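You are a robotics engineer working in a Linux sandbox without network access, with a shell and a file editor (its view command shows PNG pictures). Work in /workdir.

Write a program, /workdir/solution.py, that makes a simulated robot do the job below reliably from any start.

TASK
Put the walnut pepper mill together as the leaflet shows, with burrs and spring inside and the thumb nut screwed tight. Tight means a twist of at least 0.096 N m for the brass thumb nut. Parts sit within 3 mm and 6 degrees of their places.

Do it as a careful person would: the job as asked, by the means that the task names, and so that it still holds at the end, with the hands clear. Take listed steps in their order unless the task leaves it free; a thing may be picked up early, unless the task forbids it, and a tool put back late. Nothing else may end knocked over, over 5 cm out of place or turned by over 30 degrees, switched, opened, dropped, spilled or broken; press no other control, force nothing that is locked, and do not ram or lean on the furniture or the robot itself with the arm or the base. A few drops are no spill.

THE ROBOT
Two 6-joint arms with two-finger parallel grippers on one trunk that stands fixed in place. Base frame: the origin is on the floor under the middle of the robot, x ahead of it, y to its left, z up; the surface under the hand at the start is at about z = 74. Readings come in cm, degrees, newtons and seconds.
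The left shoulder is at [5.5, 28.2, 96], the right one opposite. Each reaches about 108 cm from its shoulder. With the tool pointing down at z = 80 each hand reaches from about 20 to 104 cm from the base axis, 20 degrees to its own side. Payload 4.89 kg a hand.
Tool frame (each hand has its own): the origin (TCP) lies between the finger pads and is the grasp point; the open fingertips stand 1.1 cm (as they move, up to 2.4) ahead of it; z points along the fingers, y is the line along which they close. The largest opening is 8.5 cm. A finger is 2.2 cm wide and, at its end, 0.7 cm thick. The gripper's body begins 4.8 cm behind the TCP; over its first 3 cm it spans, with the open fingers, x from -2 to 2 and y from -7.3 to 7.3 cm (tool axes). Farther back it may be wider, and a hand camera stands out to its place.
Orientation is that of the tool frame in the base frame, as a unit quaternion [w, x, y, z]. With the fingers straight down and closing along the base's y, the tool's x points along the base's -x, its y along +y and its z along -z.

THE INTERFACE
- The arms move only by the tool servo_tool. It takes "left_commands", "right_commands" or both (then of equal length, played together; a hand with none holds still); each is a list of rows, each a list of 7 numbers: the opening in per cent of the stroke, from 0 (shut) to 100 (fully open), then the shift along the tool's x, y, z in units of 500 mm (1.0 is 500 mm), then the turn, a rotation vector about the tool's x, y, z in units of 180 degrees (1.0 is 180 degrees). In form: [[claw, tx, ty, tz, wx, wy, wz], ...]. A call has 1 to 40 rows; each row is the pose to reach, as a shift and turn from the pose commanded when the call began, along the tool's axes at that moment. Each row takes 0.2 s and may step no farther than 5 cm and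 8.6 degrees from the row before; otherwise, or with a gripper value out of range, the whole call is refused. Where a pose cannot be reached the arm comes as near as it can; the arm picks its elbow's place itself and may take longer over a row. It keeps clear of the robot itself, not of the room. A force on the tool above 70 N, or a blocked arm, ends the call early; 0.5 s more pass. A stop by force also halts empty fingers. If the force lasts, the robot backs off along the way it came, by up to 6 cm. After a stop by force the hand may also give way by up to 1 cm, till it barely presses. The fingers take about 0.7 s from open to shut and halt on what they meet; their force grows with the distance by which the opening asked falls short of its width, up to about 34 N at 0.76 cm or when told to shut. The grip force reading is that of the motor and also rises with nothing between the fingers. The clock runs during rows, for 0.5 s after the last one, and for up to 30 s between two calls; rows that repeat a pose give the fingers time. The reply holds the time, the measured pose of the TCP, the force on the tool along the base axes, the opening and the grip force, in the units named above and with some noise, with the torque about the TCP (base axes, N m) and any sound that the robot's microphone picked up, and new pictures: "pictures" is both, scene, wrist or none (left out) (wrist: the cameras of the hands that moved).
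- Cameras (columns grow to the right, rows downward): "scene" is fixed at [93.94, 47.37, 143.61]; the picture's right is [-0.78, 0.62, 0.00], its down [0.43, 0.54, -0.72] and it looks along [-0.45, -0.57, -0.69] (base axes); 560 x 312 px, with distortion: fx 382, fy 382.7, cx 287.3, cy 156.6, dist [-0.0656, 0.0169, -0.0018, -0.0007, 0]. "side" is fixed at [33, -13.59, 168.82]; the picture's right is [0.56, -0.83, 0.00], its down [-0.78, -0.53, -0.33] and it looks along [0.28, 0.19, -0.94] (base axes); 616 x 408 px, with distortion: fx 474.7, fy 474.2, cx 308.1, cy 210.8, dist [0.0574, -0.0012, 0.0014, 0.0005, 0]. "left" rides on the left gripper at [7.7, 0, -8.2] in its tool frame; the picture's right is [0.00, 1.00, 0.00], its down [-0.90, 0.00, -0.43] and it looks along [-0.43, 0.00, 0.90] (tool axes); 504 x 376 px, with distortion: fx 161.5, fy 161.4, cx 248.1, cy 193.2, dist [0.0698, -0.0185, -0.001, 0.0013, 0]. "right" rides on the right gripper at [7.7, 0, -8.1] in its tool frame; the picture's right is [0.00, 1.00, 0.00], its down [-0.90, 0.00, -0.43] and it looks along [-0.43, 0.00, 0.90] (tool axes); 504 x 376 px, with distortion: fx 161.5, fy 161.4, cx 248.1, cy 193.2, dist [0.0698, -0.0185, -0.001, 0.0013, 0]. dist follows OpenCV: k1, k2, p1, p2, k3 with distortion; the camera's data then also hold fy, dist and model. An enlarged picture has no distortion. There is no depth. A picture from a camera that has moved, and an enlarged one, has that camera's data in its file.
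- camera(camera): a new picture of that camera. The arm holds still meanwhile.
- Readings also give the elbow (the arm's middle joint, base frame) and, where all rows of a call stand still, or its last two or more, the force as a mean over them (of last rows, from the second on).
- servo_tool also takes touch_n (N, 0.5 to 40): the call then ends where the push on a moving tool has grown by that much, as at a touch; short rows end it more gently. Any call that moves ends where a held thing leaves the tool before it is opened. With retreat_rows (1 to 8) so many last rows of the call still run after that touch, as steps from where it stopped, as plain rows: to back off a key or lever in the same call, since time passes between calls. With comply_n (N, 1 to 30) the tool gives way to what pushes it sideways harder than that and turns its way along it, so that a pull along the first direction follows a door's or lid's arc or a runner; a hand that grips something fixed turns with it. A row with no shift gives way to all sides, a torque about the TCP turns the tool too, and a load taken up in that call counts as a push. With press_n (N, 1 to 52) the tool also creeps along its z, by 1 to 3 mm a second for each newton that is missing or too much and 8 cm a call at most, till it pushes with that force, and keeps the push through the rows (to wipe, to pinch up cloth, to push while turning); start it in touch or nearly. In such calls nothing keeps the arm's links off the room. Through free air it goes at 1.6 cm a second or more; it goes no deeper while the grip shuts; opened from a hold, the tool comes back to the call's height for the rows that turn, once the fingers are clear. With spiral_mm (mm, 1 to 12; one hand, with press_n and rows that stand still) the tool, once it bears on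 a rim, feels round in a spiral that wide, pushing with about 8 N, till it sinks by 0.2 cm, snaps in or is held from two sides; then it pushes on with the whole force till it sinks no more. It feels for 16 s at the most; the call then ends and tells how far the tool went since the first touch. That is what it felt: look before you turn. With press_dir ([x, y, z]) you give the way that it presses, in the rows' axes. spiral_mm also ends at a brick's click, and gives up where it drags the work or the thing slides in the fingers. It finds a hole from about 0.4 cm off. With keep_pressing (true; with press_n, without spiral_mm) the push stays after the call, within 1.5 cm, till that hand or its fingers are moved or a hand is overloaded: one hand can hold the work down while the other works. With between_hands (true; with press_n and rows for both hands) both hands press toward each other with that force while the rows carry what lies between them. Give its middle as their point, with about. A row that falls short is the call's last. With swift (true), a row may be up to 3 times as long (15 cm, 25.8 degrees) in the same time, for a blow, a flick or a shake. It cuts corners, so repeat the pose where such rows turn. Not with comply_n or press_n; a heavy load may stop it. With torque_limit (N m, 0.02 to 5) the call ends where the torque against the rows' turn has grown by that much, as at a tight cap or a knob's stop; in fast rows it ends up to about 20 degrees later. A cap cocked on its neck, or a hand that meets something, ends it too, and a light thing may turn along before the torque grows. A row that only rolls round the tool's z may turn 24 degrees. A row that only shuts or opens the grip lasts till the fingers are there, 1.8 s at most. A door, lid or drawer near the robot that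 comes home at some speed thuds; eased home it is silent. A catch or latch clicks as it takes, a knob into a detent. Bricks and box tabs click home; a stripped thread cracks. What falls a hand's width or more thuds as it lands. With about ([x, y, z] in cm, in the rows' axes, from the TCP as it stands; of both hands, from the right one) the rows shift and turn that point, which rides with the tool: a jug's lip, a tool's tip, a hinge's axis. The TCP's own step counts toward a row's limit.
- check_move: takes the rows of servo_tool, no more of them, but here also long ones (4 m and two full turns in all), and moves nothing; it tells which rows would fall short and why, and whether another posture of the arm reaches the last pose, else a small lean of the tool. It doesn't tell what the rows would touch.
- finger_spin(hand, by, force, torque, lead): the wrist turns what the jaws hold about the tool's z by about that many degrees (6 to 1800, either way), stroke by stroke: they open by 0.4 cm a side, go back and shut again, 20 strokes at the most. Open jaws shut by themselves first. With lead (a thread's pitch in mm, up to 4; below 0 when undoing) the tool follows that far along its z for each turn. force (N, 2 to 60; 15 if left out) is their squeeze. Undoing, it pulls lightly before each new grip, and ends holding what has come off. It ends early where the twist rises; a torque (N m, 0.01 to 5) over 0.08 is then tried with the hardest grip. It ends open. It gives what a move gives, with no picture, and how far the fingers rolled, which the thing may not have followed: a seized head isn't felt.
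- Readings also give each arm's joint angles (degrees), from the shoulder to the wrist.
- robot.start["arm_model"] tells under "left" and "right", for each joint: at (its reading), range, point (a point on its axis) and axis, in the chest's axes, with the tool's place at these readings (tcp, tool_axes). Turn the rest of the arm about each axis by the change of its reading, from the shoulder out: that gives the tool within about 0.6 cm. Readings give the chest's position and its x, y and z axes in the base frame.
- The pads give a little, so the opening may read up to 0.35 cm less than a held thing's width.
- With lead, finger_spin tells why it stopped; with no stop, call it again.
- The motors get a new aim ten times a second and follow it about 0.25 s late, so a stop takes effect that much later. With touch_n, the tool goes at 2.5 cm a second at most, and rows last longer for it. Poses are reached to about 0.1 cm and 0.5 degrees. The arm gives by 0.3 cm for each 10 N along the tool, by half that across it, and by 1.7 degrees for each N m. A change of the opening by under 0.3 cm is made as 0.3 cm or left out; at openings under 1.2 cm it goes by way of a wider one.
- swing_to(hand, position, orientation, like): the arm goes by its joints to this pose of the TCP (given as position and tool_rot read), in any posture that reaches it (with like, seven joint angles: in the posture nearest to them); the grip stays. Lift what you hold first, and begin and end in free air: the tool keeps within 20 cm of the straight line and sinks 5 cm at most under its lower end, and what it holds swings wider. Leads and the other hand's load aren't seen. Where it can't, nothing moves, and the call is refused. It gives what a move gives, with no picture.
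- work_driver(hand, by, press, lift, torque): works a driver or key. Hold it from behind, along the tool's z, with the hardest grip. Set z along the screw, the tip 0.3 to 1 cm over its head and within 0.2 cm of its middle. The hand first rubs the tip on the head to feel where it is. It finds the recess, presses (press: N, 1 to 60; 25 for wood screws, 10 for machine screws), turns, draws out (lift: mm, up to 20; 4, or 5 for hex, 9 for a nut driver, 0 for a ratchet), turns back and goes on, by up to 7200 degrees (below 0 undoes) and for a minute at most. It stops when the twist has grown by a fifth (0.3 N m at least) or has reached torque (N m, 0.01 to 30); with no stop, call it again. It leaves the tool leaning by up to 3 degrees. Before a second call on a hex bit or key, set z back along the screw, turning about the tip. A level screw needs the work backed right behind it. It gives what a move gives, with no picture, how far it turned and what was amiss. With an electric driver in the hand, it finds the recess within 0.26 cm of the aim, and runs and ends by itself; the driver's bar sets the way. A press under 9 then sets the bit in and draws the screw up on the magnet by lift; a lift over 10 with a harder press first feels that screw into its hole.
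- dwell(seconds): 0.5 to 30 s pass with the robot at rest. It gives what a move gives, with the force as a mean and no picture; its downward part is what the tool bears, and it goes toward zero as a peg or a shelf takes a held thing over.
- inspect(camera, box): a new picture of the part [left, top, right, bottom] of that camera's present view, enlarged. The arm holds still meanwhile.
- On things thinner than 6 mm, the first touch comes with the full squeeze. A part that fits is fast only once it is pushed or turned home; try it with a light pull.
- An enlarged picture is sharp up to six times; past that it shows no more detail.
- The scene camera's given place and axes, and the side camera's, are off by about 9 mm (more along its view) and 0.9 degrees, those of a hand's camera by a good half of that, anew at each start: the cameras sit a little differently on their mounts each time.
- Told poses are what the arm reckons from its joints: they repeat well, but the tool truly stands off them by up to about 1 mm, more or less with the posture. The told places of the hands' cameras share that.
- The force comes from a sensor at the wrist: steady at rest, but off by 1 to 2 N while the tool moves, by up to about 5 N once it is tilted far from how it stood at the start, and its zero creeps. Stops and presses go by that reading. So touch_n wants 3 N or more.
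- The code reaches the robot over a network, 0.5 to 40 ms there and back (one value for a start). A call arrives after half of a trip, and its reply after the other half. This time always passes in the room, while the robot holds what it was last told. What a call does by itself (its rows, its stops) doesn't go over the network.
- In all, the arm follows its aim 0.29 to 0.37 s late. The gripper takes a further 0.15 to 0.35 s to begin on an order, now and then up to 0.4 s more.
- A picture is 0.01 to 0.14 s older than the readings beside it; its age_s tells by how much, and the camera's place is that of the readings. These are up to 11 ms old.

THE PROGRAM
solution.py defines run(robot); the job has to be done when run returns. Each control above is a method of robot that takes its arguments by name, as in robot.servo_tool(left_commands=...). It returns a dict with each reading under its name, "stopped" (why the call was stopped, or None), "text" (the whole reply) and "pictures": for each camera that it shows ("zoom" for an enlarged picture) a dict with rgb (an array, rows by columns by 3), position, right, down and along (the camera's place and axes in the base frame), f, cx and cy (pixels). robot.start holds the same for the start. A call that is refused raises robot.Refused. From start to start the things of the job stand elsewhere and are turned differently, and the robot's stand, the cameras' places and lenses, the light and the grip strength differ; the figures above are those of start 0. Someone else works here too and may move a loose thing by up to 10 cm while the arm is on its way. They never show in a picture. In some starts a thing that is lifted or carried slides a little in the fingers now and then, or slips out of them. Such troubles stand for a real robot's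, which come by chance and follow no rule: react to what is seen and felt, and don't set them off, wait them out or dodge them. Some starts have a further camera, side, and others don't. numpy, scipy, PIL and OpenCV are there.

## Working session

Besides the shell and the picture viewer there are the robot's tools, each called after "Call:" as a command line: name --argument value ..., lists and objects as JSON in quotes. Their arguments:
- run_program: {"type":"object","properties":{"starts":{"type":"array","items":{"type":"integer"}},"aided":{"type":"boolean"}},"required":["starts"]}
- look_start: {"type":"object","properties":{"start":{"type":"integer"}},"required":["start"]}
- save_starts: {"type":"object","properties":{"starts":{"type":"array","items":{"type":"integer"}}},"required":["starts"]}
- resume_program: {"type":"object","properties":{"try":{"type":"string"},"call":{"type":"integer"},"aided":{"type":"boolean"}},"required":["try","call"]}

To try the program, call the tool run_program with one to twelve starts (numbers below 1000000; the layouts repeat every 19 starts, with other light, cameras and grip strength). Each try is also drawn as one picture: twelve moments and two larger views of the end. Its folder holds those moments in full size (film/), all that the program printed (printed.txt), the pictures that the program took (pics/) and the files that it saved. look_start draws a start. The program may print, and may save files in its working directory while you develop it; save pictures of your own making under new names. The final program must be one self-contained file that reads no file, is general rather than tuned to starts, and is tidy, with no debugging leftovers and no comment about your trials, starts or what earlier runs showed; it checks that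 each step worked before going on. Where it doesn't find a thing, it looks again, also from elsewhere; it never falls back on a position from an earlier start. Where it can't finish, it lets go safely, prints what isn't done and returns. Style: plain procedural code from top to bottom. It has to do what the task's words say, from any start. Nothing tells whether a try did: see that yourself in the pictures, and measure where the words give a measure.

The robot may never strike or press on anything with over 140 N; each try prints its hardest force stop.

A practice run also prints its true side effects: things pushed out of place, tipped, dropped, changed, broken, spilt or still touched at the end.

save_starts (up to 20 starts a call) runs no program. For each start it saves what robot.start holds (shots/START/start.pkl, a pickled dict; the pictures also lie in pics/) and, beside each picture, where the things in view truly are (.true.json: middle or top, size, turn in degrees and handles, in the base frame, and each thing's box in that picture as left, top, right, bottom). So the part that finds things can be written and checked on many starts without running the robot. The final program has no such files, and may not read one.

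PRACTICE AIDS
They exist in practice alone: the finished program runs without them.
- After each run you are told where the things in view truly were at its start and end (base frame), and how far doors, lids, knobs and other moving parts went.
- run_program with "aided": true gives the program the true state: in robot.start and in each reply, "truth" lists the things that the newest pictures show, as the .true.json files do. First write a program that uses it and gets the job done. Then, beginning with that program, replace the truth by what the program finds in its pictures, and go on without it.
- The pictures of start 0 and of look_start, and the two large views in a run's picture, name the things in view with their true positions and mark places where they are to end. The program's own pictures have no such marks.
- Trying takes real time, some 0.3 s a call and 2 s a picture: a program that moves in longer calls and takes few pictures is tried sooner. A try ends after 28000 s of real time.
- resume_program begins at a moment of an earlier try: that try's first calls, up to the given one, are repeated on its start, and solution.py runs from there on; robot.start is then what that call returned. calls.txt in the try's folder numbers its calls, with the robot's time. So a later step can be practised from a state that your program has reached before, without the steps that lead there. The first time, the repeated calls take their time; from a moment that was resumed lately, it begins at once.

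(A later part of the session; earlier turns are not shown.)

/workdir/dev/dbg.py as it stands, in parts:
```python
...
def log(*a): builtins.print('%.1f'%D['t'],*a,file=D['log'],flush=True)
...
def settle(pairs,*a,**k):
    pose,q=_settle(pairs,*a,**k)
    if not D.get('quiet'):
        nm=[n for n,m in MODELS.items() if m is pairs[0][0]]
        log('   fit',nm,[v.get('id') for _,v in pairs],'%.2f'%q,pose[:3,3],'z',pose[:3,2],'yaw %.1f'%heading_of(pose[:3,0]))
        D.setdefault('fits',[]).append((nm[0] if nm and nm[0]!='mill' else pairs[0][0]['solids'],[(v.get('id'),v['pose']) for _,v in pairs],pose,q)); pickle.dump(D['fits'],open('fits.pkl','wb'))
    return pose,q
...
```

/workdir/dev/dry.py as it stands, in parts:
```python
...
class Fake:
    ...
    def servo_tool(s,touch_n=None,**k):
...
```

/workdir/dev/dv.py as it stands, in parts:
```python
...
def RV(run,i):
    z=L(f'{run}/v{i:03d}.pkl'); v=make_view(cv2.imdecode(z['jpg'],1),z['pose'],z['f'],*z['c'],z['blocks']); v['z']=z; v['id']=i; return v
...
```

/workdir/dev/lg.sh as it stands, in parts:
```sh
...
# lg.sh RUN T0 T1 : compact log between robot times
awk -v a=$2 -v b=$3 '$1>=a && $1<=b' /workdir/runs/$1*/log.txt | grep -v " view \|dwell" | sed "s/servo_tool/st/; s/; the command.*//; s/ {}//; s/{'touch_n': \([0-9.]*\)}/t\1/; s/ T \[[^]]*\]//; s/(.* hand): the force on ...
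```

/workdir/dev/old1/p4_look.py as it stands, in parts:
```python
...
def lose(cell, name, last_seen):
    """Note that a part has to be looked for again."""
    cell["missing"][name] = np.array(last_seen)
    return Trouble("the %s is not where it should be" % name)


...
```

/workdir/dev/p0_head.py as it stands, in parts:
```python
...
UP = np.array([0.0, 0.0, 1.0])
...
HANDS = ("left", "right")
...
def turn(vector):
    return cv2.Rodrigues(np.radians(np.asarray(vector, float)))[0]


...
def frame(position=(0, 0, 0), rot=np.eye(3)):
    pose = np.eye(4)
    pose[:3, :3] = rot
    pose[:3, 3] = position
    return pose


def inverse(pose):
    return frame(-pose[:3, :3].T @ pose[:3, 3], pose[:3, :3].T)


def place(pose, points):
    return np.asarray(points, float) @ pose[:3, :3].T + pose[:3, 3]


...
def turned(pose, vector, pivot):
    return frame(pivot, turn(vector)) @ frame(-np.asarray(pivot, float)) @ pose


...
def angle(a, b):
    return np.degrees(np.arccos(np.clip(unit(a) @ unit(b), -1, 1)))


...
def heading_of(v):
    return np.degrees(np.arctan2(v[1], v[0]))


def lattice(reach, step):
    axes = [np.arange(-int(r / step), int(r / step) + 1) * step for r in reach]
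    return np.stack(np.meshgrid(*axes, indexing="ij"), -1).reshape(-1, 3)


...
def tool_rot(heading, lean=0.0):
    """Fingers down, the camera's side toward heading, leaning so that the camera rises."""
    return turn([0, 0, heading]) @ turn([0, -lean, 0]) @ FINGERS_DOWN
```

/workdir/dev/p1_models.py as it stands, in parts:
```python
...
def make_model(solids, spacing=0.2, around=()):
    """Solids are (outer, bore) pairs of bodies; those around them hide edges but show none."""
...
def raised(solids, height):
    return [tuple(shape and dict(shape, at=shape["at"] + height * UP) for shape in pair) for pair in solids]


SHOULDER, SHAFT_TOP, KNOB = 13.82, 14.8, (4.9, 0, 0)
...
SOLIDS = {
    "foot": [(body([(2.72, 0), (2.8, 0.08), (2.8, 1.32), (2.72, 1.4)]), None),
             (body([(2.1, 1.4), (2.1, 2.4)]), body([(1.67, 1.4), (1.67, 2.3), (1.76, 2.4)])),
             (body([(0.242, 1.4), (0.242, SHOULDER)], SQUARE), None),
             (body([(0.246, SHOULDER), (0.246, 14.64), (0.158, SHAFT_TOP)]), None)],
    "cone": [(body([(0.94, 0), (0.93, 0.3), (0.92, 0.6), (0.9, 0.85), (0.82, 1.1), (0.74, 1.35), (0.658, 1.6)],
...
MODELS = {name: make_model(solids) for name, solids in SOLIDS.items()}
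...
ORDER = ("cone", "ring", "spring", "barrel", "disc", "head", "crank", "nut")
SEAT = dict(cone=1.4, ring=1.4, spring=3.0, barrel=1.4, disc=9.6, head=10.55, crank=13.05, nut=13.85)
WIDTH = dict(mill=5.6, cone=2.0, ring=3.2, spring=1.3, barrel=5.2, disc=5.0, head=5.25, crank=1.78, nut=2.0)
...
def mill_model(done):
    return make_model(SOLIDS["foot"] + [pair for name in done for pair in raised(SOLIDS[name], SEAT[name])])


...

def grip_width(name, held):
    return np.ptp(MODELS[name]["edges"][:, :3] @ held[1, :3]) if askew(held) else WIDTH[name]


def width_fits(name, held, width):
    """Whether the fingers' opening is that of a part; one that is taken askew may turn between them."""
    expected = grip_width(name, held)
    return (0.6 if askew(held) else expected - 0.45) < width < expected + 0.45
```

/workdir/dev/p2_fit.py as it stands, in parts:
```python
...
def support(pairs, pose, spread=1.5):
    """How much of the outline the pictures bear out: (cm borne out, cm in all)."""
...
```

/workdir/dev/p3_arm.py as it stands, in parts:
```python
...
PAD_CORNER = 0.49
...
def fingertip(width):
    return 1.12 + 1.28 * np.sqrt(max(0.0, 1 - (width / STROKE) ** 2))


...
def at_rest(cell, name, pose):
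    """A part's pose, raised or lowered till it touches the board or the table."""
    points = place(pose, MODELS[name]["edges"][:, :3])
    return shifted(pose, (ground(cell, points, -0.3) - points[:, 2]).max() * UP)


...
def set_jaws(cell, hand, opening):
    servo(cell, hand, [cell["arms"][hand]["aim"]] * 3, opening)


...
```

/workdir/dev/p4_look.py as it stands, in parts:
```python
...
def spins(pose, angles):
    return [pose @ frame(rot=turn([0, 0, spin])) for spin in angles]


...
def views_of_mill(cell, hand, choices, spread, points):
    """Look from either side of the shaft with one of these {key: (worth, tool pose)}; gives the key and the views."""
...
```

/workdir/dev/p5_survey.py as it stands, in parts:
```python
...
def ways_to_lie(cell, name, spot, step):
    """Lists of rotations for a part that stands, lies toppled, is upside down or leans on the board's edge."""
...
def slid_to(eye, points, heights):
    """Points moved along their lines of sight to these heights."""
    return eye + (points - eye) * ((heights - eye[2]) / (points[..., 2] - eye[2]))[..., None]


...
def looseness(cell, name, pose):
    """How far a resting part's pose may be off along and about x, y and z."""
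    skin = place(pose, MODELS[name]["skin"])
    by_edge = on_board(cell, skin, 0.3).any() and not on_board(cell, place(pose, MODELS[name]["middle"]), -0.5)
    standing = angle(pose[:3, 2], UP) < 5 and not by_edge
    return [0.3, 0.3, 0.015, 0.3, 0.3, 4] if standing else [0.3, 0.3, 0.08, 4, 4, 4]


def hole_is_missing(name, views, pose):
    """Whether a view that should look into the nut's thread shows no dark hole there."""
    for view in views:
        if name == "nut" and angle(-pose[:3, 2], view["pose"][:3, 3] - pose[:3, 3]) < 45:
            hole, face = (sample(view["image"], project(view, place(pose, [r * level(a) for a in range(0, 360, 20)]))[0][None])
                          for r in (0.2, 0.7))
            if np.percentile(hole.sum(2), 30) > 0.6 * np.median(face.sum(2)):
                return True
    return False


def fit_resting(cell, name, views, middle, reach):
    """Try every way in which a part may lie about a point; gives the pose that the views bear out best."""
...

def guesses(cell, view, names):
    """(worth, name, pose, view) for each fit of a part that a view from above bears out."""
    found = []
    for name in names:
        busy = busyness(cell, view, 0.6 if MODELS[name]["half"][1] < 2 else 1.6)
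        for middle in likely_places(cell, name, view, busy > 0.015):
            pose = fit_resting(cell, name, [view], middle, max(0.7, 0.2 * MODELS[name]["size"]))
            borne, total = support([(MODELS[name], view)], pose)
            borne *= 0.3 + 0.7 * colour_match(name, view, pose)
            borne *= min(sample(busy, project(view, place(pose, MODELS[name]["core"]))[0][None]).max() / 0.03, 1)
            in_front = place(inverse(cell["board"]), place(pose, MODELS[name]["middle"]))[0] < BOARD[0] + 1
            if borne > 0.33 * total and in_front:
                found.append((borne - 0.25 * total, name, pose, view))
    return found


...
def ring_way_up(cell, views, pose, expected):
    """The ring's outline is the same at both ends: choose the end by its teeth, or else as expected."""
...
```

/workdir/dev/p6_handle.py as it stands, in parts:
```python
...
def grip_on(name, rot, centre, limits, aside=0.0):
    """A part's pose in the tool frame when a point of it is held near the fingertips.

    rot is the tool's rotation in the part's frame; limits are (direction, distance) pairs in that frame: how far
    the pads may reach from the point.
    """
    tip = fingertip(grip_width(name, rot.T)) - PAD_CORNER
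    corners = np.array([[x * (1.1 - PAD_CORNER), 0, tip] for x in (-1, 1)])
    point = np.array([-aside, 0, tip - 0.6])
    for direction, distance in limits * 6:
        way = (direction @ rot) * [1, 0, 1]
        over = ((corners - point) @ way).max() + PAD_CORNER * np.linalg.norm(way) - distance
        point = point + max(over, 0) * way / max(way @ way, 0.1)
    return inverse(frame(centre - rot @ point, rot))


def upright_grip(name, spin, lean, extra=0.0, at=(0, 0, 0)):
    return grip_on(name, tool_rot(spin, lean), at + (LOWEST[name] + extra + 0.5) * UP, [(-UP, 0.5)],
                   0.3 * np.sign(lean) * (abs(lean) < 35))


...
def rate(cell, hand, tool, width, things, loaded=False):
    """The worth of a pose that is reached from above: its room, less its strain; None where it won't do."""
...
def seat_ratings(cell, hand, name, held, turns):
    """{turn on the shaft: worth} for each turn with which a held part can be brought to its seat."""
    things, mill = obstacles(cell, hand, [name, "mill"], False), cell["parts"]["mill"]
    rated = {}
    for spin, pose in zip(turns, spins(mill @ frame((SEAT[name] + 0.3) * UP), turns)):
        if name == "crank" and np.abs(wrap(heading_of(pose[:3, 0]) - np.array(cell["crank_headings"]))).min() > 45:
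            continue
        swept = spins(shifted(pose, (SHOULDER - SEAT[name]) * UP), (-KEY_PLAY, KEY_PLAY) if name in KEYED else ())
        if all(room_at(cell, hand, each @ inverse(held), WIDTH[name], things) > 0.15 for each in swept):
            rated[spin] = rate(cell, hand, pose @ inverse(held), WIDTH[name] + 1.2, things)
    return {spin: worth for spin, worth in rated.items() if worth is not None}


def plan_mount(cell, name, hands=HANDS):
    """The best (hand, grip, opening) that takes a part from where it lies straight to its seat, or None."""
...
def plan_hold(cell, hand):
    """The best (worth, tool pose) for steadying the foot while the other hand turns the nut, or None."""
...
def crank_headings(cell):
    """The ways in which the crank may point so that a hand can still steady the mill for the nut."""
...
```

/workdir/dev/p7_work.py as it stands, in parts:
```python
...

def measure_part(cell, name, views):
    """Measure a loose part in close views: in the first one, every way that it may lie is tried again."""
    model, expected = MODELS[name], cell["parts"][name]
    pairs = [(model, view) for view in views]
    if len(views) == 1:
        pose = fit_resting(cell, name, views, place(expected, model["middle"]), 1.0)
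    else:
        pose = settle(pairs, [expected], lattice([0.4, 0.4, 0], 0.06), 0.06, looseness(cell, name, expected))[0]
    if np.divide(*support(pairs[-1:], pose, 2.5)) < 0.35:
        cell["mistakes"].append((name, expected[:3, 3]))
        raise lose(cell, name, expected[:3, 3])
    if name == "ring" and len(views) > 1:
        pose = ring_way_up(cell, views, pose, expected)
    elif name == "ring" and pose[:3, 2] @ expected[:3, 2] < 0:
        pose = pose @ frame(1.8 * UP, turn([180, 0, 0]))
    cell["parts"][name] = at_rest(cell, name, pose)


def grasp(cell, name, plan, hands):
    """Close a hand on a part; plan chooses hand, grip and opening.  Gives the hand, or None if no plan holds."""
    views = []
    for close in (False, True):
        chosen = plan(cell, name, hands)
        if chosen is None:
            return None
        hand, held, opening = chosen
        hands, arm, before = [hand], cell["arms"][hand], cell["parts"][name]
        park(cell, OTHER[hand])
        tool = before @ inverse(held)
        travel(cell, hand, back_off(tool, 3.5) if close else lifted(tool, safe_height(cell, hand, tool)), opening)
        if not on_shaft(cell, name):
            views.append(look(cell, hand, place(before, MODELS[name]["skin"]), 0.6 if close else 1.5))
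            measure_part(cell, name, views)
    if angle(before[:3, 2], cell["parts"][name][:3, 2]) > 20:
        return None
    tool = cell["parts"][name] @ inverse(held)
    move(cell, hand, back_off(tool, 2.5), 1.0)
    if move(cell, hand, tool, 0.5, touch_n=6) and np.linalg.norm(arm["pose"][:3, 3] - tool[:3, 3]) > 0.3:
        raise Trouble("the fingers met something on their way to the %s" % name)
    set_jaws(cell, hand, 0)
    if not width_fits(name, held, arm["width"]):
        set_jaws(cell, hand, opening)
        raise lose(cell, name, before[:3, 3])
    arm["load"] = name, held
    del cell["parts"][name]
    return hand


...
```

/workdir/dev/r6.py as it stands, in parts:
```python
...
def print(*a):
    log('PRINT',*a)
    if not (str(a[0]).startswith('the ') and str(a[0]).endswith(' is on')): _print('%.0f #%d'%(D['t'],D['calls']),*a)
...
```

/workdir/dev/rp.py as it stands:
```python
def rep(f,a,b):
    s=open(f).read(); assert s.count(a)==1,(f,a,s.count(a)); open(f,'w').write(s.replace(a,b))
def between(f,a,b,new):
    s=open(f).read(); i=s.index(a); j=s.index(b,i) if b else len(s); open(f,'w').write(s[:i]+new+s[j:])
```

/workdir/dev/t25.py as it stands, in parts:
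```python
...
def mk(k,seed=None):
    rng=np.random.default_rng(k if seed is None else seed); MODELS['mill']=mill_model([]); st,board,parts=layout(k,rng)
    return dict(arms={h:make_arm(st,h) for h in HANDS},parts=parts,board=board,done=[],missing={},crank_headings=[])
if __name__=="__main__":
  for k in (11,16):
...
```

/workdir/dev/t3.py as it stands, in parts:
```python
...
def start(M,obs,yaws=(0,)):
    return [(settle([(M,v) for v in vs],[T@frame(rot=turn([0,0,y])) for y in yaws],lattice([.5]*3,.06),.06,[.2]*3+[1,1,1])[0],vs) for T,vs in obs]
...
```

View /workdir/pics/s.png

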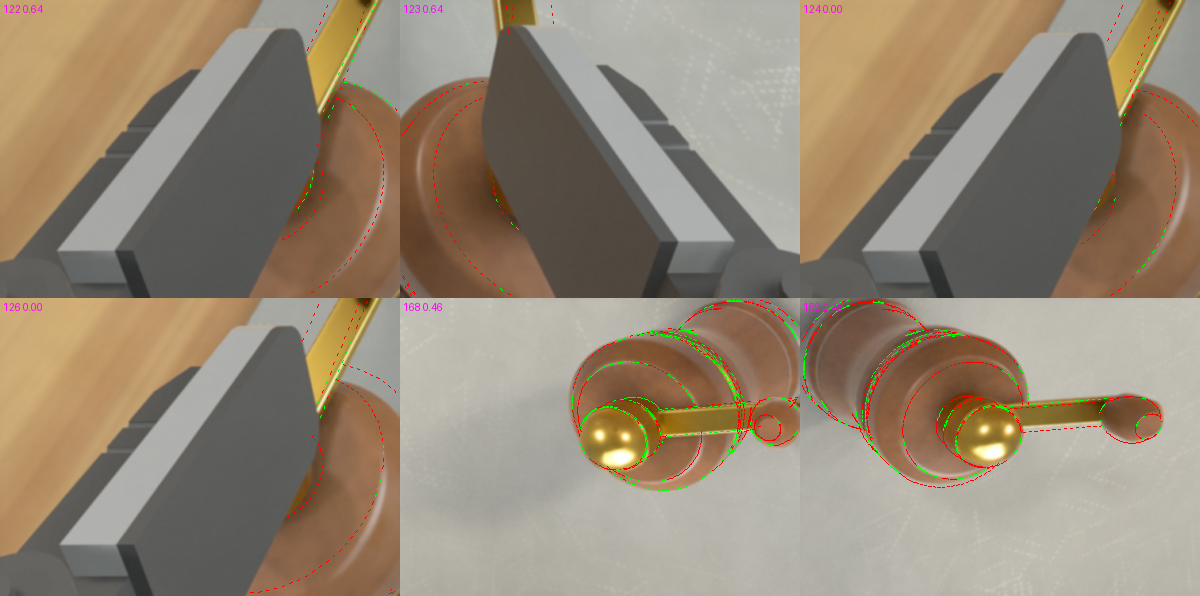

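```bash
cd /workdir/dev && python - <<'E'
from rp import *
between('p4_look.py','def find_on_shaft(',None,'''def fit_on_shaft(cell, name, views):
    """Fit a part at its seat or anywhere higher on the shaft: (pose, share borne out)."""
    mill = cell["parts"]["mill"]
    model = make_model(raised(SOLIDS[name], SEAT[name]), around=MODELS["mill"]["solids"])
    pairs, loose = [(model, view) for view in views], [0.15, 0.15, 0.2, 2, 2, 5]
    starts = spins(mill, dict(cone=range(0, 36, 6), crank=range(0, 360, 10)).get(name, (0,)))
    if name == "crank":
        starts += [start @ turned(np.eye(4), [0, 8, 0], (2.0, 0, SEAT[name])) for start in starts]
    way_up = max(SHAFT_TOP - SEAT[name], 1) / 2
    near = settle(pairs, starts, lattice([0.4, 0.4, 0.15], 0.07), 0.07, loose)
    wide = settle(pairs, starts, lattice([0.25, 0.25, way_up], 0.07) + way_up * UP, 0.07, loose)
    pose, share = wide if wide[1] > near[1] + 0.1 else near
    return pose @ frame(SEAT[name] * UP), share * (support(pairs, pose)[1] > 2 * WIDTH[name])


def find_on_shaft(cell, hand, name):
    """Look from both sides for a part on the shaft; gives its height over its seat, or None if it isn't there."""
    mill, skin = cell["parts"]["mill"], MODELS[name]["skin"]
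    set_jaws(cell, hand, 1.5)
    choices = {heading: (0, frame(place(mill, (SHAFT_TOP + 6) * UP), tool_rot(heading))) for heading in (180, 110, 250)}
    choices["as it is"] = 0.5, cell["arms"][hand]["aim"]
    _, views = views_of_mill(cell, hand, choices, 0.5, place(mill, np.r_[skin, skin + 2 * UP] + SEAT[name] * UP))
    pose, share = fit_on_shaft(cell, name, views)
    if share < 0.3:
        return None
    cell["parts"][name] = pose
    return pose[2, 3] - mill[2, 3] - SEAT[name]


''')
E
cat > t30.py <<'E'
from dv import *
import re
for run in sorted(glob.glob('../runs/019_*')+glob.glob('../runs/02[01]_*'))[int(sys.argv[1])::2]:
    ids=[]; out=[]
    for l in open(run+'/log.txt'):
        m=re.search(r' view (\d+) ',l)
        if m: ids.append(int(m.group(1)))
        m=re.search(r"== find_on_shaft \['\w+', '(\w+)'\]",l)
        if m:
            name=m.group(1); k=ORDER.index(name); views=[RV(run,i) for i in ids[-2:]]; z=views[-1]['z']; mill=z['parts'].get('mill',z['parts'].get('foot'))
            s=name
            for j in (k,k+1):
                if j>7: continue
                mm=mill
                if j==7 and k==6: mm=frame(mill[:3,3],turn([0,0,heading_of(pose[:3,0])]))
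                MODELS['mill']=mill_model(ORDER[:j]); pose,q=fit_on_shaft(dict(parts=dict(mill=mm)),ORDER[j],views)
                s+=(' %.2f h%.2f' if j==k else ' (next %.2f h%.1f)')%(q,pose[2,3]-mill[2,3]-SEAT[ORDER[j]])
            out.append(s)
    print(run[8:],' | '.join(out),flush=True)
E
export OMP_NUM_THREADS=1; (timeout 560 python t30.py 0 > o1.txt 2>&1 &); timeout 560 python t30.py 1 > o2.txt 2>&1; sleep 20; cat o1.txt o2.txt
```

```text
019_start0 cone 0.58 h-0.08 (next 0.36 h-0.1) | ring 0.59 h0.06 (next 0.22 h-0.2) | spring 0.58 h0.04 (next 0.22 h-0.1) | barrel 0.61 h0.06 (next 0.48 h-0.1) | disc 0.68 h0.04 (next 0.16 h-0.0) | head 0.64 h0.10 (next 0.10 h0.3) | crank 0.63 h0.39 (next 0.25 h-0.1) | nut 0.62 h-0.15
020_start11 
020_start18 cone 0.60 h0.05 (next 0.37 h-0.1)
020_start5 cone 0.59 h-0.01 (next 0.35 h0.1) | ring 0.50 h0.06 (next 0.24 h0.2) | spring 0.53 h-0.00 (next 0.24 h-0.1) | barrel 0.61 h0.07 (next 0.43 h-0.1) | disc 0.67 h-0.02 (next 0.19 h-0.2) | head 0.56 h0.07 (next 0.09 h0.3)
021_start11 cone 0.46 h0.05 (next 0.29 h0.1) | ring 0.50 h-0.10 (next 0.22 h-0.2) | spring 0.53 h0.12 (next 0.17 h-0.0) | barrel 0.60 h-0.08 (next 0.35 h0.1) | disc 0.51 h-0.18 (next 0.17 h-0.1) | head 0.56 h0.09 (next 0.11 h0.5) | crank 0.59 h0.17 (next 0.23 h-0.2) | nut 0.50 h0.01
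021_start16 cone 0.49 h-0.00 (next 0.34 h-0.1) | ring 0.62 h0.12 (next 0.26 h-0.3) | spring 0.65 h0.09 (next 0.17 h0.2) | barrel 0.71 h-0.02 (next 0.48 h-0.2) | disc 0.77 h0.02 (next 0.20 h-0.0) | head 0.64 h0.06 (next 0.12 h0.2) | crank 0.63 h0.39 (next 0.26 h-0.2) | nut 0.73 h-0.09
021_start5 cone 0.60 h-0.09 (next 0.26 h-0.3) | ring 0.53 h-0.03 (next 0.21 h-0.1) | spring 0.52 h-0.12 (next 0.16 h-0.2) | barrel 0.63 h-0.18 (next 0.38 h0.0) | disc 0.67 h0.01 (next 0.16 h-0.1) | head 0.57 h0.10 (next 0.12 h0.4) | crank 0.60 h0.30 (next 0.26 h-0.1) | nut 0.00 h0.05 | nut 0.00 h0.05 | nut 0.00 h0.14 | nut 0.45 h-0.17
020_start10 cone 0.52 h0.09 (next 0.33 h0.2) | ring 0.61 h0.09 (next 0.25 h0.1) | spring 0.55 h0.05 (next 0.18 h-0.3) | barrel 0.64 h0.03 (next 0.50 h-0.1) | disc 0.65 h0.01 (next 0.17 h-0.0) | head 0.71 h0.09 (next 0.13 h0.4) | crank 0.60 h0.37 (next 0.24 h-0.0) | nut 0.69 h-0.15
020_start12 cone 0.52 h0.03 (next 0.30 h0.0)
020_start2 cone 0.55 h0.00 (next 0.32 h0.2) | ring 0.60 h0.09 (next 0.23 h-0.1) | spring 0.58 h0.04 (next 0.13 h-0.2) | barrel 0.66 h0.00 (next 0.49 h-0.1) | disc 0.63 h-0.01 (next 0.17 h-0.0) | head 0.65 h0.10 (next 0.11 h0.3) | crank 0.63 h0.37 (next 0.23 h-0.1) | nut 0.56 h0.05
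021_start10 cone 0.54 h-0.00 (next 0.33 h-0.2) | ring 0.64 h-0.05 (next 0.23 h-0.1) | spring 0.58 h0.06 (next 0.17 h-0.3) | barrel 0.74 h-0.08 (next 0.52 h-0.2) | disc 0.62 h-0.10 (next 0.18 h0.0) | head 0.62 h0.02 (next 0.11 h0.3) | crank 0.65 h0.39 (next 0.31 h-0.2) | nut 0.00 h0.11 | nut 0.00 h-0.08 | nut 0.00 h0.10 | nut 0.00 h-0.14 | nut 0.00 h-0.03 | nut 0.00 h-0.09 | nut 0.00 h-0.08 | nut 0.00 h-0.08 | nut 0.00 h-0.07 | nut 0.00 h-0.02 | nut 0.00 h-0.13 | nut 0.00 h0.06 | nut 0.67 h-0.09
021_start12 cone 0.57 h-0.06 (next 0.31 h0.3)
021_start18 cone 0.60 h-0.05 (next 0.33 h-0.1) | ring 0.63 h-0.09 (next 0.30 h-0.2) | spring 0.63 h0.05 (next 0.16 h0.2)
```

```bash
cd /workdir/dev && python - <<'E'
s=open('t30.py').read()
s=s.replace("""                s+=(' %.2f h%.2f' if j==k else ' (next %.2f h%.1f)')%(q,pose[2,3]-mill[2,3]-SEAT[ORDER[j]])
""","""                bare=[(MODELS['mill'],v) for v in views]; base=settle(bare,[mm],lattice([.4,.4,0],.07),.07,[.15,.15,.1,.5,.5,2])[0]
                cov=dict(MODELS['mill'],solids=MODELS['mill']['solids']+raised(SOLIDS[ORDER[j]],SEAT[ORDER[j]]))
                hb,ht=np.subtract(support(bare,base),support([(cov,v) for v in views],base))
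                s+=(' %.2f/%.2f:%.0f' if j==k else ' (%.2f/%.2f:%.0f)')%(q,hb/max(ht,.01),ht)
""").replace("if j>7: continue","if j>7 or (k==7 and s.count('.')==0 and len(out)>8): continue")
open('t30.py','w').write(s)
E
export OMP_NUM_THREADS=1; (timeout 560 python t30.py 0 > o1.txt 2>&1 &); timeout 560 python t30.py 1 > o2.txt 2>&1; sleep 30; cat o1.txt o2.txt | sed 's/ | nut\( |\|$\)/\1/g'
```

```text
019_start0 cone 0.58/0.12:4 (0.36/0.56:25) | ring 0.59/0.27:21 (0.22/0.55:8) | spring 0.58/0.17:8 (0.22/0.61:194) | barrel 0.61/0.11:209 (0.48/0.45:78) | disc 0.68/0.06:74 (0.16/0.60:103) | head 0.64/0.13:104 (0.10/0.50:10) | crank 0.63/0.06:10 (0.25/0.30:44) | nut 0.62/0.08:43
020_start11 
020_start18 cone 0.60/0.10:3 (0.37/0.61:21)
020_start5 cone 0.59/0.14:3 (0.35/0.60:17) | ring 0.50/0.17:17 (0.24/0.52:5) | spring 0.53/0.22:5 (0.24/0.61:177) | barrel 0.61/0.11:215 (0.43/0.46:73) | disc 0.67/0.03:73 (0.19/0.56:98) | head 0.56/0.12:103 (0.09/0.54:9)
021_start11 cone 0.46/0.06:3 (0.29/0.48:26) | ring 0.50/0.18:24 (0.22/0.25:7) | spring 0.53/0.14:8 (0.17/0.54:215) | barrel 0.60/0.11:209 (0.35/0.35:79) | disc 0.51/0.04:79 (0.17/0.34:101) | head 0.56/0.12:101 (0.11/0.44:11) | crank 0.59/0.05:11 (0.23/0.30:43) | nut 0.50/0.11:41
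021_start16 cone 0.49/0.04:4 (0.34/0.54:25) | ring 0.62/0.22:25 (0.26/0.52:8) | spring 0.65/0.17:8 (0.17/0.59:218) | barrel 0.71/0.11:209 (0.48/0.53:77) | disc 0.77/0.08:73 (0.20/0.64:97) | head 0.64/0.14:99 (0.12/0.44:11) | crank 0.63/0.05:21 (0.26/0.26:44) | nut 0.73/0.10:43
020_start10 cone 0.52/0.10:3 (0.33/0.51:21) | ring 0.61/0.23:21 (0.25/0.42:8) | spring 0.55/0.19:7 (0.18/0.58:195) | barrel 0.64/0.11:211 (0.50/0.45:74) | disc 0.65/0.05:74 (0.17/0.58:99) | head 0.71/0.14:100 (0.13/0.61:10) | crank 0.60/0.08:10 (0.24/0.28:45) | nut 0.69/0.12:43
020_start12 cone 0.52/0.11:4 (0.30/0.45:25)
020_start2 cone 0.55/0.09:3 (0.32/0.52:25) | ring 0.60/0.20:25 (0.23/0.58:7) | spring 0.58/0.16:8 (0.13/0.54:218) | barrel 0.66/0.11:213 (0.49/0.49:71) | disc 0.63/0.05:71 (0.17/0.60:100) | head 0.65/0.12:102 (0.11/0.54:10) | crank 0.63/0.09:10 (0.23/0.29:45) | nut 0.56/0.12:42
021_start10 cone 0.54/0.08:4 (0.33/0.47:24) | ring 0.64/0.20:24 (0.23/0.52:8) | spring 0.58/0.16:9 (0.17/0.61:217) | barrel 0.74/0.10:224 (0.52/0.64:63) | disc 0.62/0.04:76 (0.18/0.54:100) | head 0.62/0.11:101 (0.11/0.45:10) | crank 0.65/0.08:11 (0.31/0.29:45) | nut 0.00/0.02:4 | nut 0.00/0.08:4 | nut | nut | nut | nut | nut
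021_start12 cone 0.57/0.15:4 (0.31/0.49:25)
021_start18 cone 0.60/0.18:3 (0.33/0.50:25) | ring 0.63/0.24:25 (0.30/0.49:8) | spring 0.63/0.18:8 (0.16/0.57:207)
```

```bash
cd /workdir/dev && python - <<'E'
from rp import *
between('p4_look.py','def fit_on_shaft(','def find_on_shaft(','''def fit_on_shaft(cell, name, views):
    """Fit a part at its seat or higher on the shaft; gives its pose, or None if what it would hide shows as well."""
    mill, built = cell["parts"]["mill"], MODELS["mill"]
    model = make_model(raised(SOLIDS[name], SEAT[name]), around=built["solids"])
    pairs, loose = [(model, view) for view in views], [0.15, 0.15, 0.2, 2, 2, 5]
    starts = spins(mill, dict(cone=range(0, 36, 6), crank=range(0, 360, 10)).get(name, (0,)))
    if name == "crank":
        starts += [start @ turned(np.eye(4), [0, 8, 0], (2.0, 0, SEAT[name])) for start in starts]
    way_up = max(SHAFT_TOP - SEAT[name], 1) / 2
    near = settle(pairs, starts, lattice([0.4, 0.4, 0.15], 0.07), 0.07, loose)
    wide = settle(pairs, starts, lattice([0.25, 0.25, way_up], 0.07) + way_up * UP, 0.07, loose)
    pose, share = wide if wide[1] > near[1] + 0.1 else near
    bare, covered = ([(dict(built, solids=each["solids"]), view) for view in views] for each in (built, model))
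    mill = settle(bare, [mill], lattice([0.4, 0.4, 0], 0.07), 0.07, [0.15, 0.15, 0.1, 0.5, 0.5, 2])[0]
    showing, to_hide = np.subtract(support(bare, mill), support(covered, mill))
    doubt = showing / max(to_hide, 1) if pose[2, 3] < mill[2, 3] + 0.5 else 0.2
    if share > max(doubt + 0.18, 0.33) and support(pairs, pose)[1] > 2 * WIDTH[name]:
        return pose @ frame(SEAT[name] * UP)
    return None


''')
rep('p4_look.py','''    pose, share = fit_on_shaft(cell, name, views)
    if share < 0.3:
''','''    pose = fit_on_shaft(cell, name, views)
    if pose is None:
''')
# widths
between('p1_models.py','def grip_width(','def width_fits(','''def grip_width(name, held):
    """How wide a part is where the pads meet it."""
    x, y, z = place(held, MODELS[name]["edges"][:, :3]).T
    return np.ptp(y[(np.abs(x) < 1.0) & (z < max(2.1, z.min() + 0.5)) & (z > -1.4)], initial=0)


'''.replace("np.ptp(y[(np.abs(x) < 1.0) & (z < max(2.1, z.min() + 0.5)) & (z > -1.4)], initial=0)","np.ptp(np.r_[0, y[(np.abs(x) < 1.0) & (z > -1.4) & (z < 2.2)]])"))
rep('p6_handle.py','tip = fingertip(grip_width(name, rot.T)) - PAD_CORNER','tip = fingertip(WIDTH[name]) - PAD_CORNER')
rep('p6_handle.py','''        tool = cell["parts"][name] @ inverse(held)
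        for play, cost in ((1.6, 0), (0.9, 0.3)) if tool[2, 2] < -0.45 else ():
            worth = rate(cell, hand, tool, grip_width(name, held) + play, things)
            if worth is not None:
                yield worth - cost, held, grip_width(name, held) + play
''','''        tool, width = cell["parts"][name] @ inverse(held), grip_width(name, held)
        for play, cost in ((1.6, 0), (0.9, 0.3)) if tool[2, 2] < -0.45 else ():
            worth = rate(cell, hand, tool, width + play, things)
            if worth is not None:
                yield worth - cost, held, width + play
''')
# resting fits
between('p5_survey.py','def hole_is_missing(','def guesses(','''def fit_resting(cell, name, views, middle, reach, expected=None, favour=0.0):
    """Try every way in which a part may lie about a point; gives the pose that the views bear out best.

    The way up of an expected pose is given some favour.
    """
    model, eye = MODELS[name], views[-1]["pose"][:3, 3]
    pairs, fits = [(model, view) for view in views], []
    ways = [] if expected is None else [[expected]]
    for rots in ways_to_lie(cell, name, middle, 9):
        spot = middle
        for _ in range(2):
            pose = at_rest(cell, name, frame(spot - rots[0] @ model["middle"], rots[0]))
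            spot = slid_to(eye, spot, place(pose, model["middle"])[2])
        ways.append([frame(spot - rot @ model["middle"], rot) for rot in rots])
    for poses in ways:
        pose = settle(pairs, poses, lattice([reach, reach, 0], 0.08), 0.08, looseness(cell, name, poses[0]), 3)[0]
        borne, total = support(pairs, pose)
        as_expected = expected is not None and angle(pose[:3, 2], expected[:3, 2]) < 30
        fits.append(((borne - 0.4 * total) / total ** 0.5 + favour * as_expected, pose))
    return max(fits, key=lambda fit: fit[0])[1]


''')
between('p7_work.py','def measure_part(','def grasp(','''def measure_part(cell, name, views):
    """Measure a loose part in a far view, or in that and a close one, which has the last word on how it lies."""
    model, expected, close = MODELS[name], cell["parts"][name], len(views) > 1
    reach, favour = (0.5, 0.15) if close else (1.0, 0.5)
    pose = fit_resting(cell, name, views, place(expected, model["middle"]), reach, expected, favour)
    if np.divide(*support([(model, views[-1])], pose, 2.5)) < 0.35:
        cell["mistakes"].append((name, expected[:3, 3]))
        raise lose(cell, name, expected[:3, 3])
    if name == "ring":
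        pose = ring_way_up(cell, views if close else [], pose, expected)
    cell["parts"][name] = at_rest(cell, name, pose)


''')
E
cat > t31.py <<'E'
exec(open('t25.py').read().replace('__name__=="__main__"',"False"))
print=builtins.print
MODELS['mill']=mill_model([])
for n in ('mill',)+ORDER: print(n,WIDTH[n],[round(grip_width(n,upright_grip(n,s,l)),2) for l in (0,27.5,50) for s in (0,15)])
for k in (1,7,13,0,3):
    cell=mk(k); cell['crank_headings']=crank_headings(cell); print(k,cell['parts']['mill'][:3,3],cell['board'][:3,3],np.round(cell['crank_headings']))
    for h in cell['crank_headings']:
        c=dict(cell,done=list(ORDER[:-1]),parts=dict(mill=frame(cell['parts']['mill'][:3,3],turn([0,0,h])),nut=cell['parts']['nut'])); MODELS['mill']=mill_model(c['done'])
        print('  %.0f'%h,[(hand,'hold',plan_hold(c,hand) is not None,'seats',len(seat_ratings(c,hand,'nut',upright_grip('nut',0,0),range(0,360,15))),'mount',plan_mount(c,'nut',[hand]) is not None) for hand in HANDS])
    MODELS['mill']=mill_model([])
E
OMP_NUM_THREADS=1 python t31.py
```

```text
mill 5.6 [np.float64(5.6), np.float64(5.6), np.float64(5.6), np.float64(5.6), np.float64(5.6), np.float64(5.6)]
cone 2.0 [np.float64(1.95), np.float64(1.98), np.float64(1.95), np.float64(1.98), np.float64(1.95), np.float64(1.99)]
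ring 3.2 [np.float64(3.2), np.float64(3.2), np.float64(3.2), np.float64(3.2), np.float64(3.2), np.float64(3.2)]
spring 1.3 [np.float64(1.25), np.float64(1.25), np.float64(1.25), np.float64(1.25), np.float64(1.25), np.float64(1.25)]
barrel 5.2 [np.float64(5.18), np.float64(5.18), np.float64(5.18), np.float64(5.18), np.float64(5.18), np.float64(5.18)]
disc 5.0 [np.float64(5.0), np.float64(5.0), np.float64(5.0), np.float64(5.0), np.float64(5.0), np.float64(5.0)]
head 5.25 [np.float64(5.28), np.float64(5.28), np.float64(5.28), np.float64(5.28), np.float64(5.28), np.float64(5.28)]
crank 1.78 [np.float64(1.78), np.float64(1.78), np.float64(1.78), np.float64(1.78), np.float64(1.78), np.float64(1.78)]
nut 2.0 [np.float64(2.0), np.float64(2.0), np.float64(2.0), np.float64(2.0), np.float64(2.0), np.float64(2.0)]
1 [70.8 15.9 75.2] [60.9  4.5 75.2] [173. -97.  -7.]
  173 [('left', 'hold', True, 'seats', 22, 'mount', True), ('right', 'hold', False, 'seats', 0, 'mount', False)]
  -97 [('left', 'hold', True, 'seats', 22, 'mount', True), ('right', 'hold', False, 'seats', 0, 'mount', False)]
  -7 [('left', 'hold', True, 'seats', 22, 'mount', True), ('right', 'hold', False, 'seats', 0, 'mount', False)]
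7 [76.2  4.6 75.2] [ 65.8 -12.   75.2] [  22. -158.  -68.]
  22 [('left', 'hold', True, 'seats', 22, 'mount', True), ('right', 'hold', False, 'seats', 0, 'mount', False)]
  -158 [('left', 'hold', True, 'seats', 22, 'mount', True), ('right', 'hold', False, 'seats', 0, 'mount', False)]
  -68 [('left', 'hold', True, 'seats', 22, 'mount', True), ('right', 'hold', False, 'seats', 0, 'mount', False)]
13 [83.2 11.7 75.2] [75.8 -2.  75.2] [ 102. -168.   12.]
  102 [('left', 'hold', False, 'seats', 0, 'mount', False), ('right', 'hold', True, 'seats', 0, 'mount', False)]
  -168 [('left', 'hold', False, 'seats', 0, 'mount', False), ('right', 'hold', True, 'seats', 0, 'mount', False)]
  12 [('left', 'hold', False, 'seats', 0, 'mount', False), ('right', 'hold', True, 'seats', 0, 'mount', False)]
0 [61.8 -2.1 75.2] [65.8 -7.  75.2] [ 85. 175. -95.  -5.]
  85 [('left', 'hold', False, 'seats', 22, 'mount', False), ('right', 'hold', True, 'seats', 23, 'mount', False)]
  175 [('left', 'hold', True, 'seats', 22, 'mount', False), ('right', 'hold', True, 'seats', 23, 'mount', False)]
  -95 [('left', 'hold', True, 'seats', 22, 'mount', False), ('right', 'hold', False, 'seats', 23, 'mount', False)]
  -5 [('left', 'hold', True, 'seats', 22, 'mount', False), ('right', 'hold', True, 'seats', 23, 'mount', False)]
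3 [ 61.7 -18.6  75.2] [ 65.8 -12.   75.2] [ -38.   52.  142. -128.]
  -38 [('left', 'hold', True, 'seats', 0, 'mount', False), ('right', 'hold', True, 'seats', 22, 'mount', False)]
  52 [('left', 'hold', False, 'seats', 0, 'mount', False), ('right', 'hold', True, 'seats', 22, 'mount', False)]
  142 [('left', 'hold', True, 'seats', 0, 'mount', False), ('right', 'hold', True, 'seats', 22, 'mount', False)]
  -128 [('left', 'hold', True, 'seats', 0, 'mount', False), ('right', 'hold', True, 'seats', 22, 'mount', False)]
```

```bash
cd /workdir/dev && cat > x1.py <<'E'
import numpy as np
def run(robot):
    def T(tag):
        r=robot.camera(camera='right'); t={x['name']:x for x in r['truth']}
        print(tag,[(n[:10],t[n]['yaw'],t[n]['tilt']) for n in ('mill foot','white cone burr') if n in t])
    from scipy.spatial.transform import Rotation as R
    w,x,y,z=robot.start['right_tool_rot']; rot=R.from_quat([x,y,z,w]).as_matrix()
    axis=rot.T@[0,0,1.]; about=[-0.92,0,2.49]
    T('start')
    a=0
    for step in [-2]*9+[2]*18:
        r=robot.servo_tool(right_commands=[[0,0,0,0,*map(float,axis*step/180)]]*2,about=about); a+=step
        T('%d w %.2f T %.2f'%(a,r['right_grip_width'],r['right_wrist_torque'][2]))
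E
cp x1.py ../solution.py; sed -n 46,50p ../runs/021_start12/calls.txt
```

```text
46 114.0 s servo_tool
47 115.2 s servo_tool
48 120.1 s servo_tool
49 125.6 s servo_tool
50 127.0 s servo_tool
```

Call:
resume_program --try "021_start12" --call 48 --aided true

```text
start 12: the program ran to its end; ended at 149 s after 55 calls; force stops 0; side effects: pm cone is still touched; picture: runs/022_start12/film.png
truly, at the start (base frame, cm): mill foot middle [57.5, -8.6, 82.6], turned -90.0 degrees; white cone burr middle [47.4, -28.9, 76.0], turned 136.0 degrees; grey ring burr middle [44.7, -3.3, 75.5], turned 88.0 degrees; steel spring middle [71.2, -3.7, 76.4], turned 161.0 degrees; walnut barrel middle [58.7, 14.3, 79.6], turned 51.0 degrees; brass bearing disc middle [66.1, -11.5, 75.7], turned 61.0 degrees; walnut mill head middle [66.7, -36.2, 76.4], turned -144.0 degrees; brass crank middle [50.3, -11.4, 76.3], turned -58.0 degrees; brass thumb nut middle [47.2, 1.4, 76.1], turned -165.0 degrees; grey plastic board middle [61.0, -8.6, 74.6], turned -90.0 degrees; pepper mill leaflet middle [87.5, -5.2, 87.3], turned -91.0 degrees
truly, at the end (base frame, cm): mill foot middle [57.5, -8.6, 82.6], turned -86.0 degrees; white cone burr middle [57.5, -8.6, 89.1], turned 108.0 degrees; grey ring burr middle [44.7, -3.3, 75.5], turned 88.0 degrees; steel spring middle [71.2, -3.7, 76.4], turned 161.0 degrees; walnut barrel middle [58.7, 14.3, 79.6], turned 51.0 degrees; brass bearing disc middle [66.1, -11.5, 75.7], turned 61.0 degrees; walnut mill head middle [66.7, -36.2, 76.4], turned -144.0 degrees; brass crank middle [50.3, -11.4, 76.3], turned -58.0 degrees; brass thumb nut middle [47.2, 1.4, 76.1], turned -165.0 degrees; grey plastic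 board middle [61.0, -8.6, 74.6], turned -90.0 degrees; pepper mill leaflet middle [87.5, -5.2, 87.3], turned -91.0 degrees; herb rub tin middle [33.8, 56.5, 75.2], turned -79.0 degrees; brown gift box right inner wall middle [34.5, 65.8, 74.1], turned to -0.0 degrees (shut 90.0, open 0.0); brown gift box right lid wing middle [50.2, 73.8, 74.1], turned to 0.0 degrees (shut 90.0, open 0.0); brown gift box right outer wall middle [34.5, 71.9, 74.1], turned to -0.0 degrees (shut 90.0, open 0.0)
truly, parts that move: brown gift box right inner wall turns from 90 (shut) to 0 (open) degrees: -0 at the start, -0 to -0 on the way, -0 at the end; brown gift box right wall top turns from 90 (shut) to 0 (open) degrees: -0 at the start, -0 to -0 on the way, -0 at the end; brown gift box right back ear turns from 90 (shut) to 0 (open) degrees: 0 at the start, 0 to 0 on the way, 0 at the end; brown gift box right lid wing turns from 90 (shut) to 0 (open) degrees: 0 at the start, 0 to 0 on the way, 0 at the end; brown gift box right outer wall turns from 90 (shut) to 0 (open) degrees: -0 at the start, -0 to -0 on the way, -0 at the end
start [('mill foot', -90.0, 0), ('white cone', 90.0, 0)]
-2 w 2.00 T 0.02 [('mill foot', -90.0, 0), ('white cone', 88.0, 0)]
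-4 w 2.00 T 0.05 [('mill foot', -90.0, 0), ('white cone', 86.0, 0)]
-6 w 2.00 T -0.02 [('mill foot', -90.0, 0), ('white cone', 84.0, 0)]
-8 w 2.00 T 0.05 [('mill foot', -90.0, 0), ('white cone', 83.0, 0)]
-10 w 2.00 T 0.02 [('mill foot', -90.0, 0), ('white cone', 81.0, 0)]
-12 w 2.00 T -0.03 [('mill foot', -90.0, 0), ('white cone', 78.0, 0)]
-14 w 2.00 T -0.03 [('mill foot', -90.0, 0), ('white cone', 76.0, 0)]
-16 w 2.00 T 0.02 [('mill foot', -91.0, 0), ('white cone', 74.0, 0)]
-18 w 2.00 T 0.01 [('mill foot', -93.0, 0), ('white cone', 72.0, 0)]
-16 w 2.00 T 0.00 [('mill foot', -93.0, 0), ('white cone', 74.0, 0)]
-14 w 2.00 T 0.00 [('mill foot', -93.0, 0), ('white cone', 77.0, 0)]
-12 w 2.00 T -0.01 [('mill foot', -93.0, 0), ('white cone', 79.0, 0)]
-10 w 2.00 T -0.02 [('mill foot', -93.0, 0), ('white cone', 81.0, 0)]
-8 w 2.00 T 0.03 [('mill foot', -93.0, 0), ('white cone', 83.0, 0)]
-6 w 2.00 T 0.00 [('mill foot', -93.0, 0), ('white cone', 85.0, 0)]
-4 w 2.00 T 0.01 [('mill foot', -93.0, 0), ('white cone', 87.0, 0)]
-2 w 2.00 T 0.01 [('mill foot', -93.0, 0), ('white cone', 89.0, 0)]
0 w 2.00 T 0.01 [('mill foot', -93.0, 0), ('white cone', 91.0, 0)]
2 w 2.00 T 0.01 [('mill foot', -93.0, 0), ('white cone', 92.0, 0)]
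4 w 2.00 T 0.05 [('mill foot', -93.0, 0), ('white cone', 94.0, 0)]
6 w 2.00 T 0.02 [('mill foot', -93.0, 0), ('white cone', 96.0, 0)]
8 w 2.00 T 0.04 [('mill foot', -93.0, 0), ('white cone', 98.0, 0)]
10 w 2.00 T 0.07 [('mill foot', -93.0, 0), ('white cone', 100.0, 0)]
12 w 2.00 T 0.02 [('mill foot', -92.0, 0), ('white cone', 103.0, 0)]
14 w 2.00 T 0.07 [('mill foot', -90.0, 0), ('white cone', 105.0, 0)]
16 w 2.00 T 0.02 [('mill foot', -88.0, 0), ('white cone', 106.0, 0)]
18 w 2.00 T 0.05 [('mill foot', -86.0, 0), ('white cone', 108.0, 0)]
```

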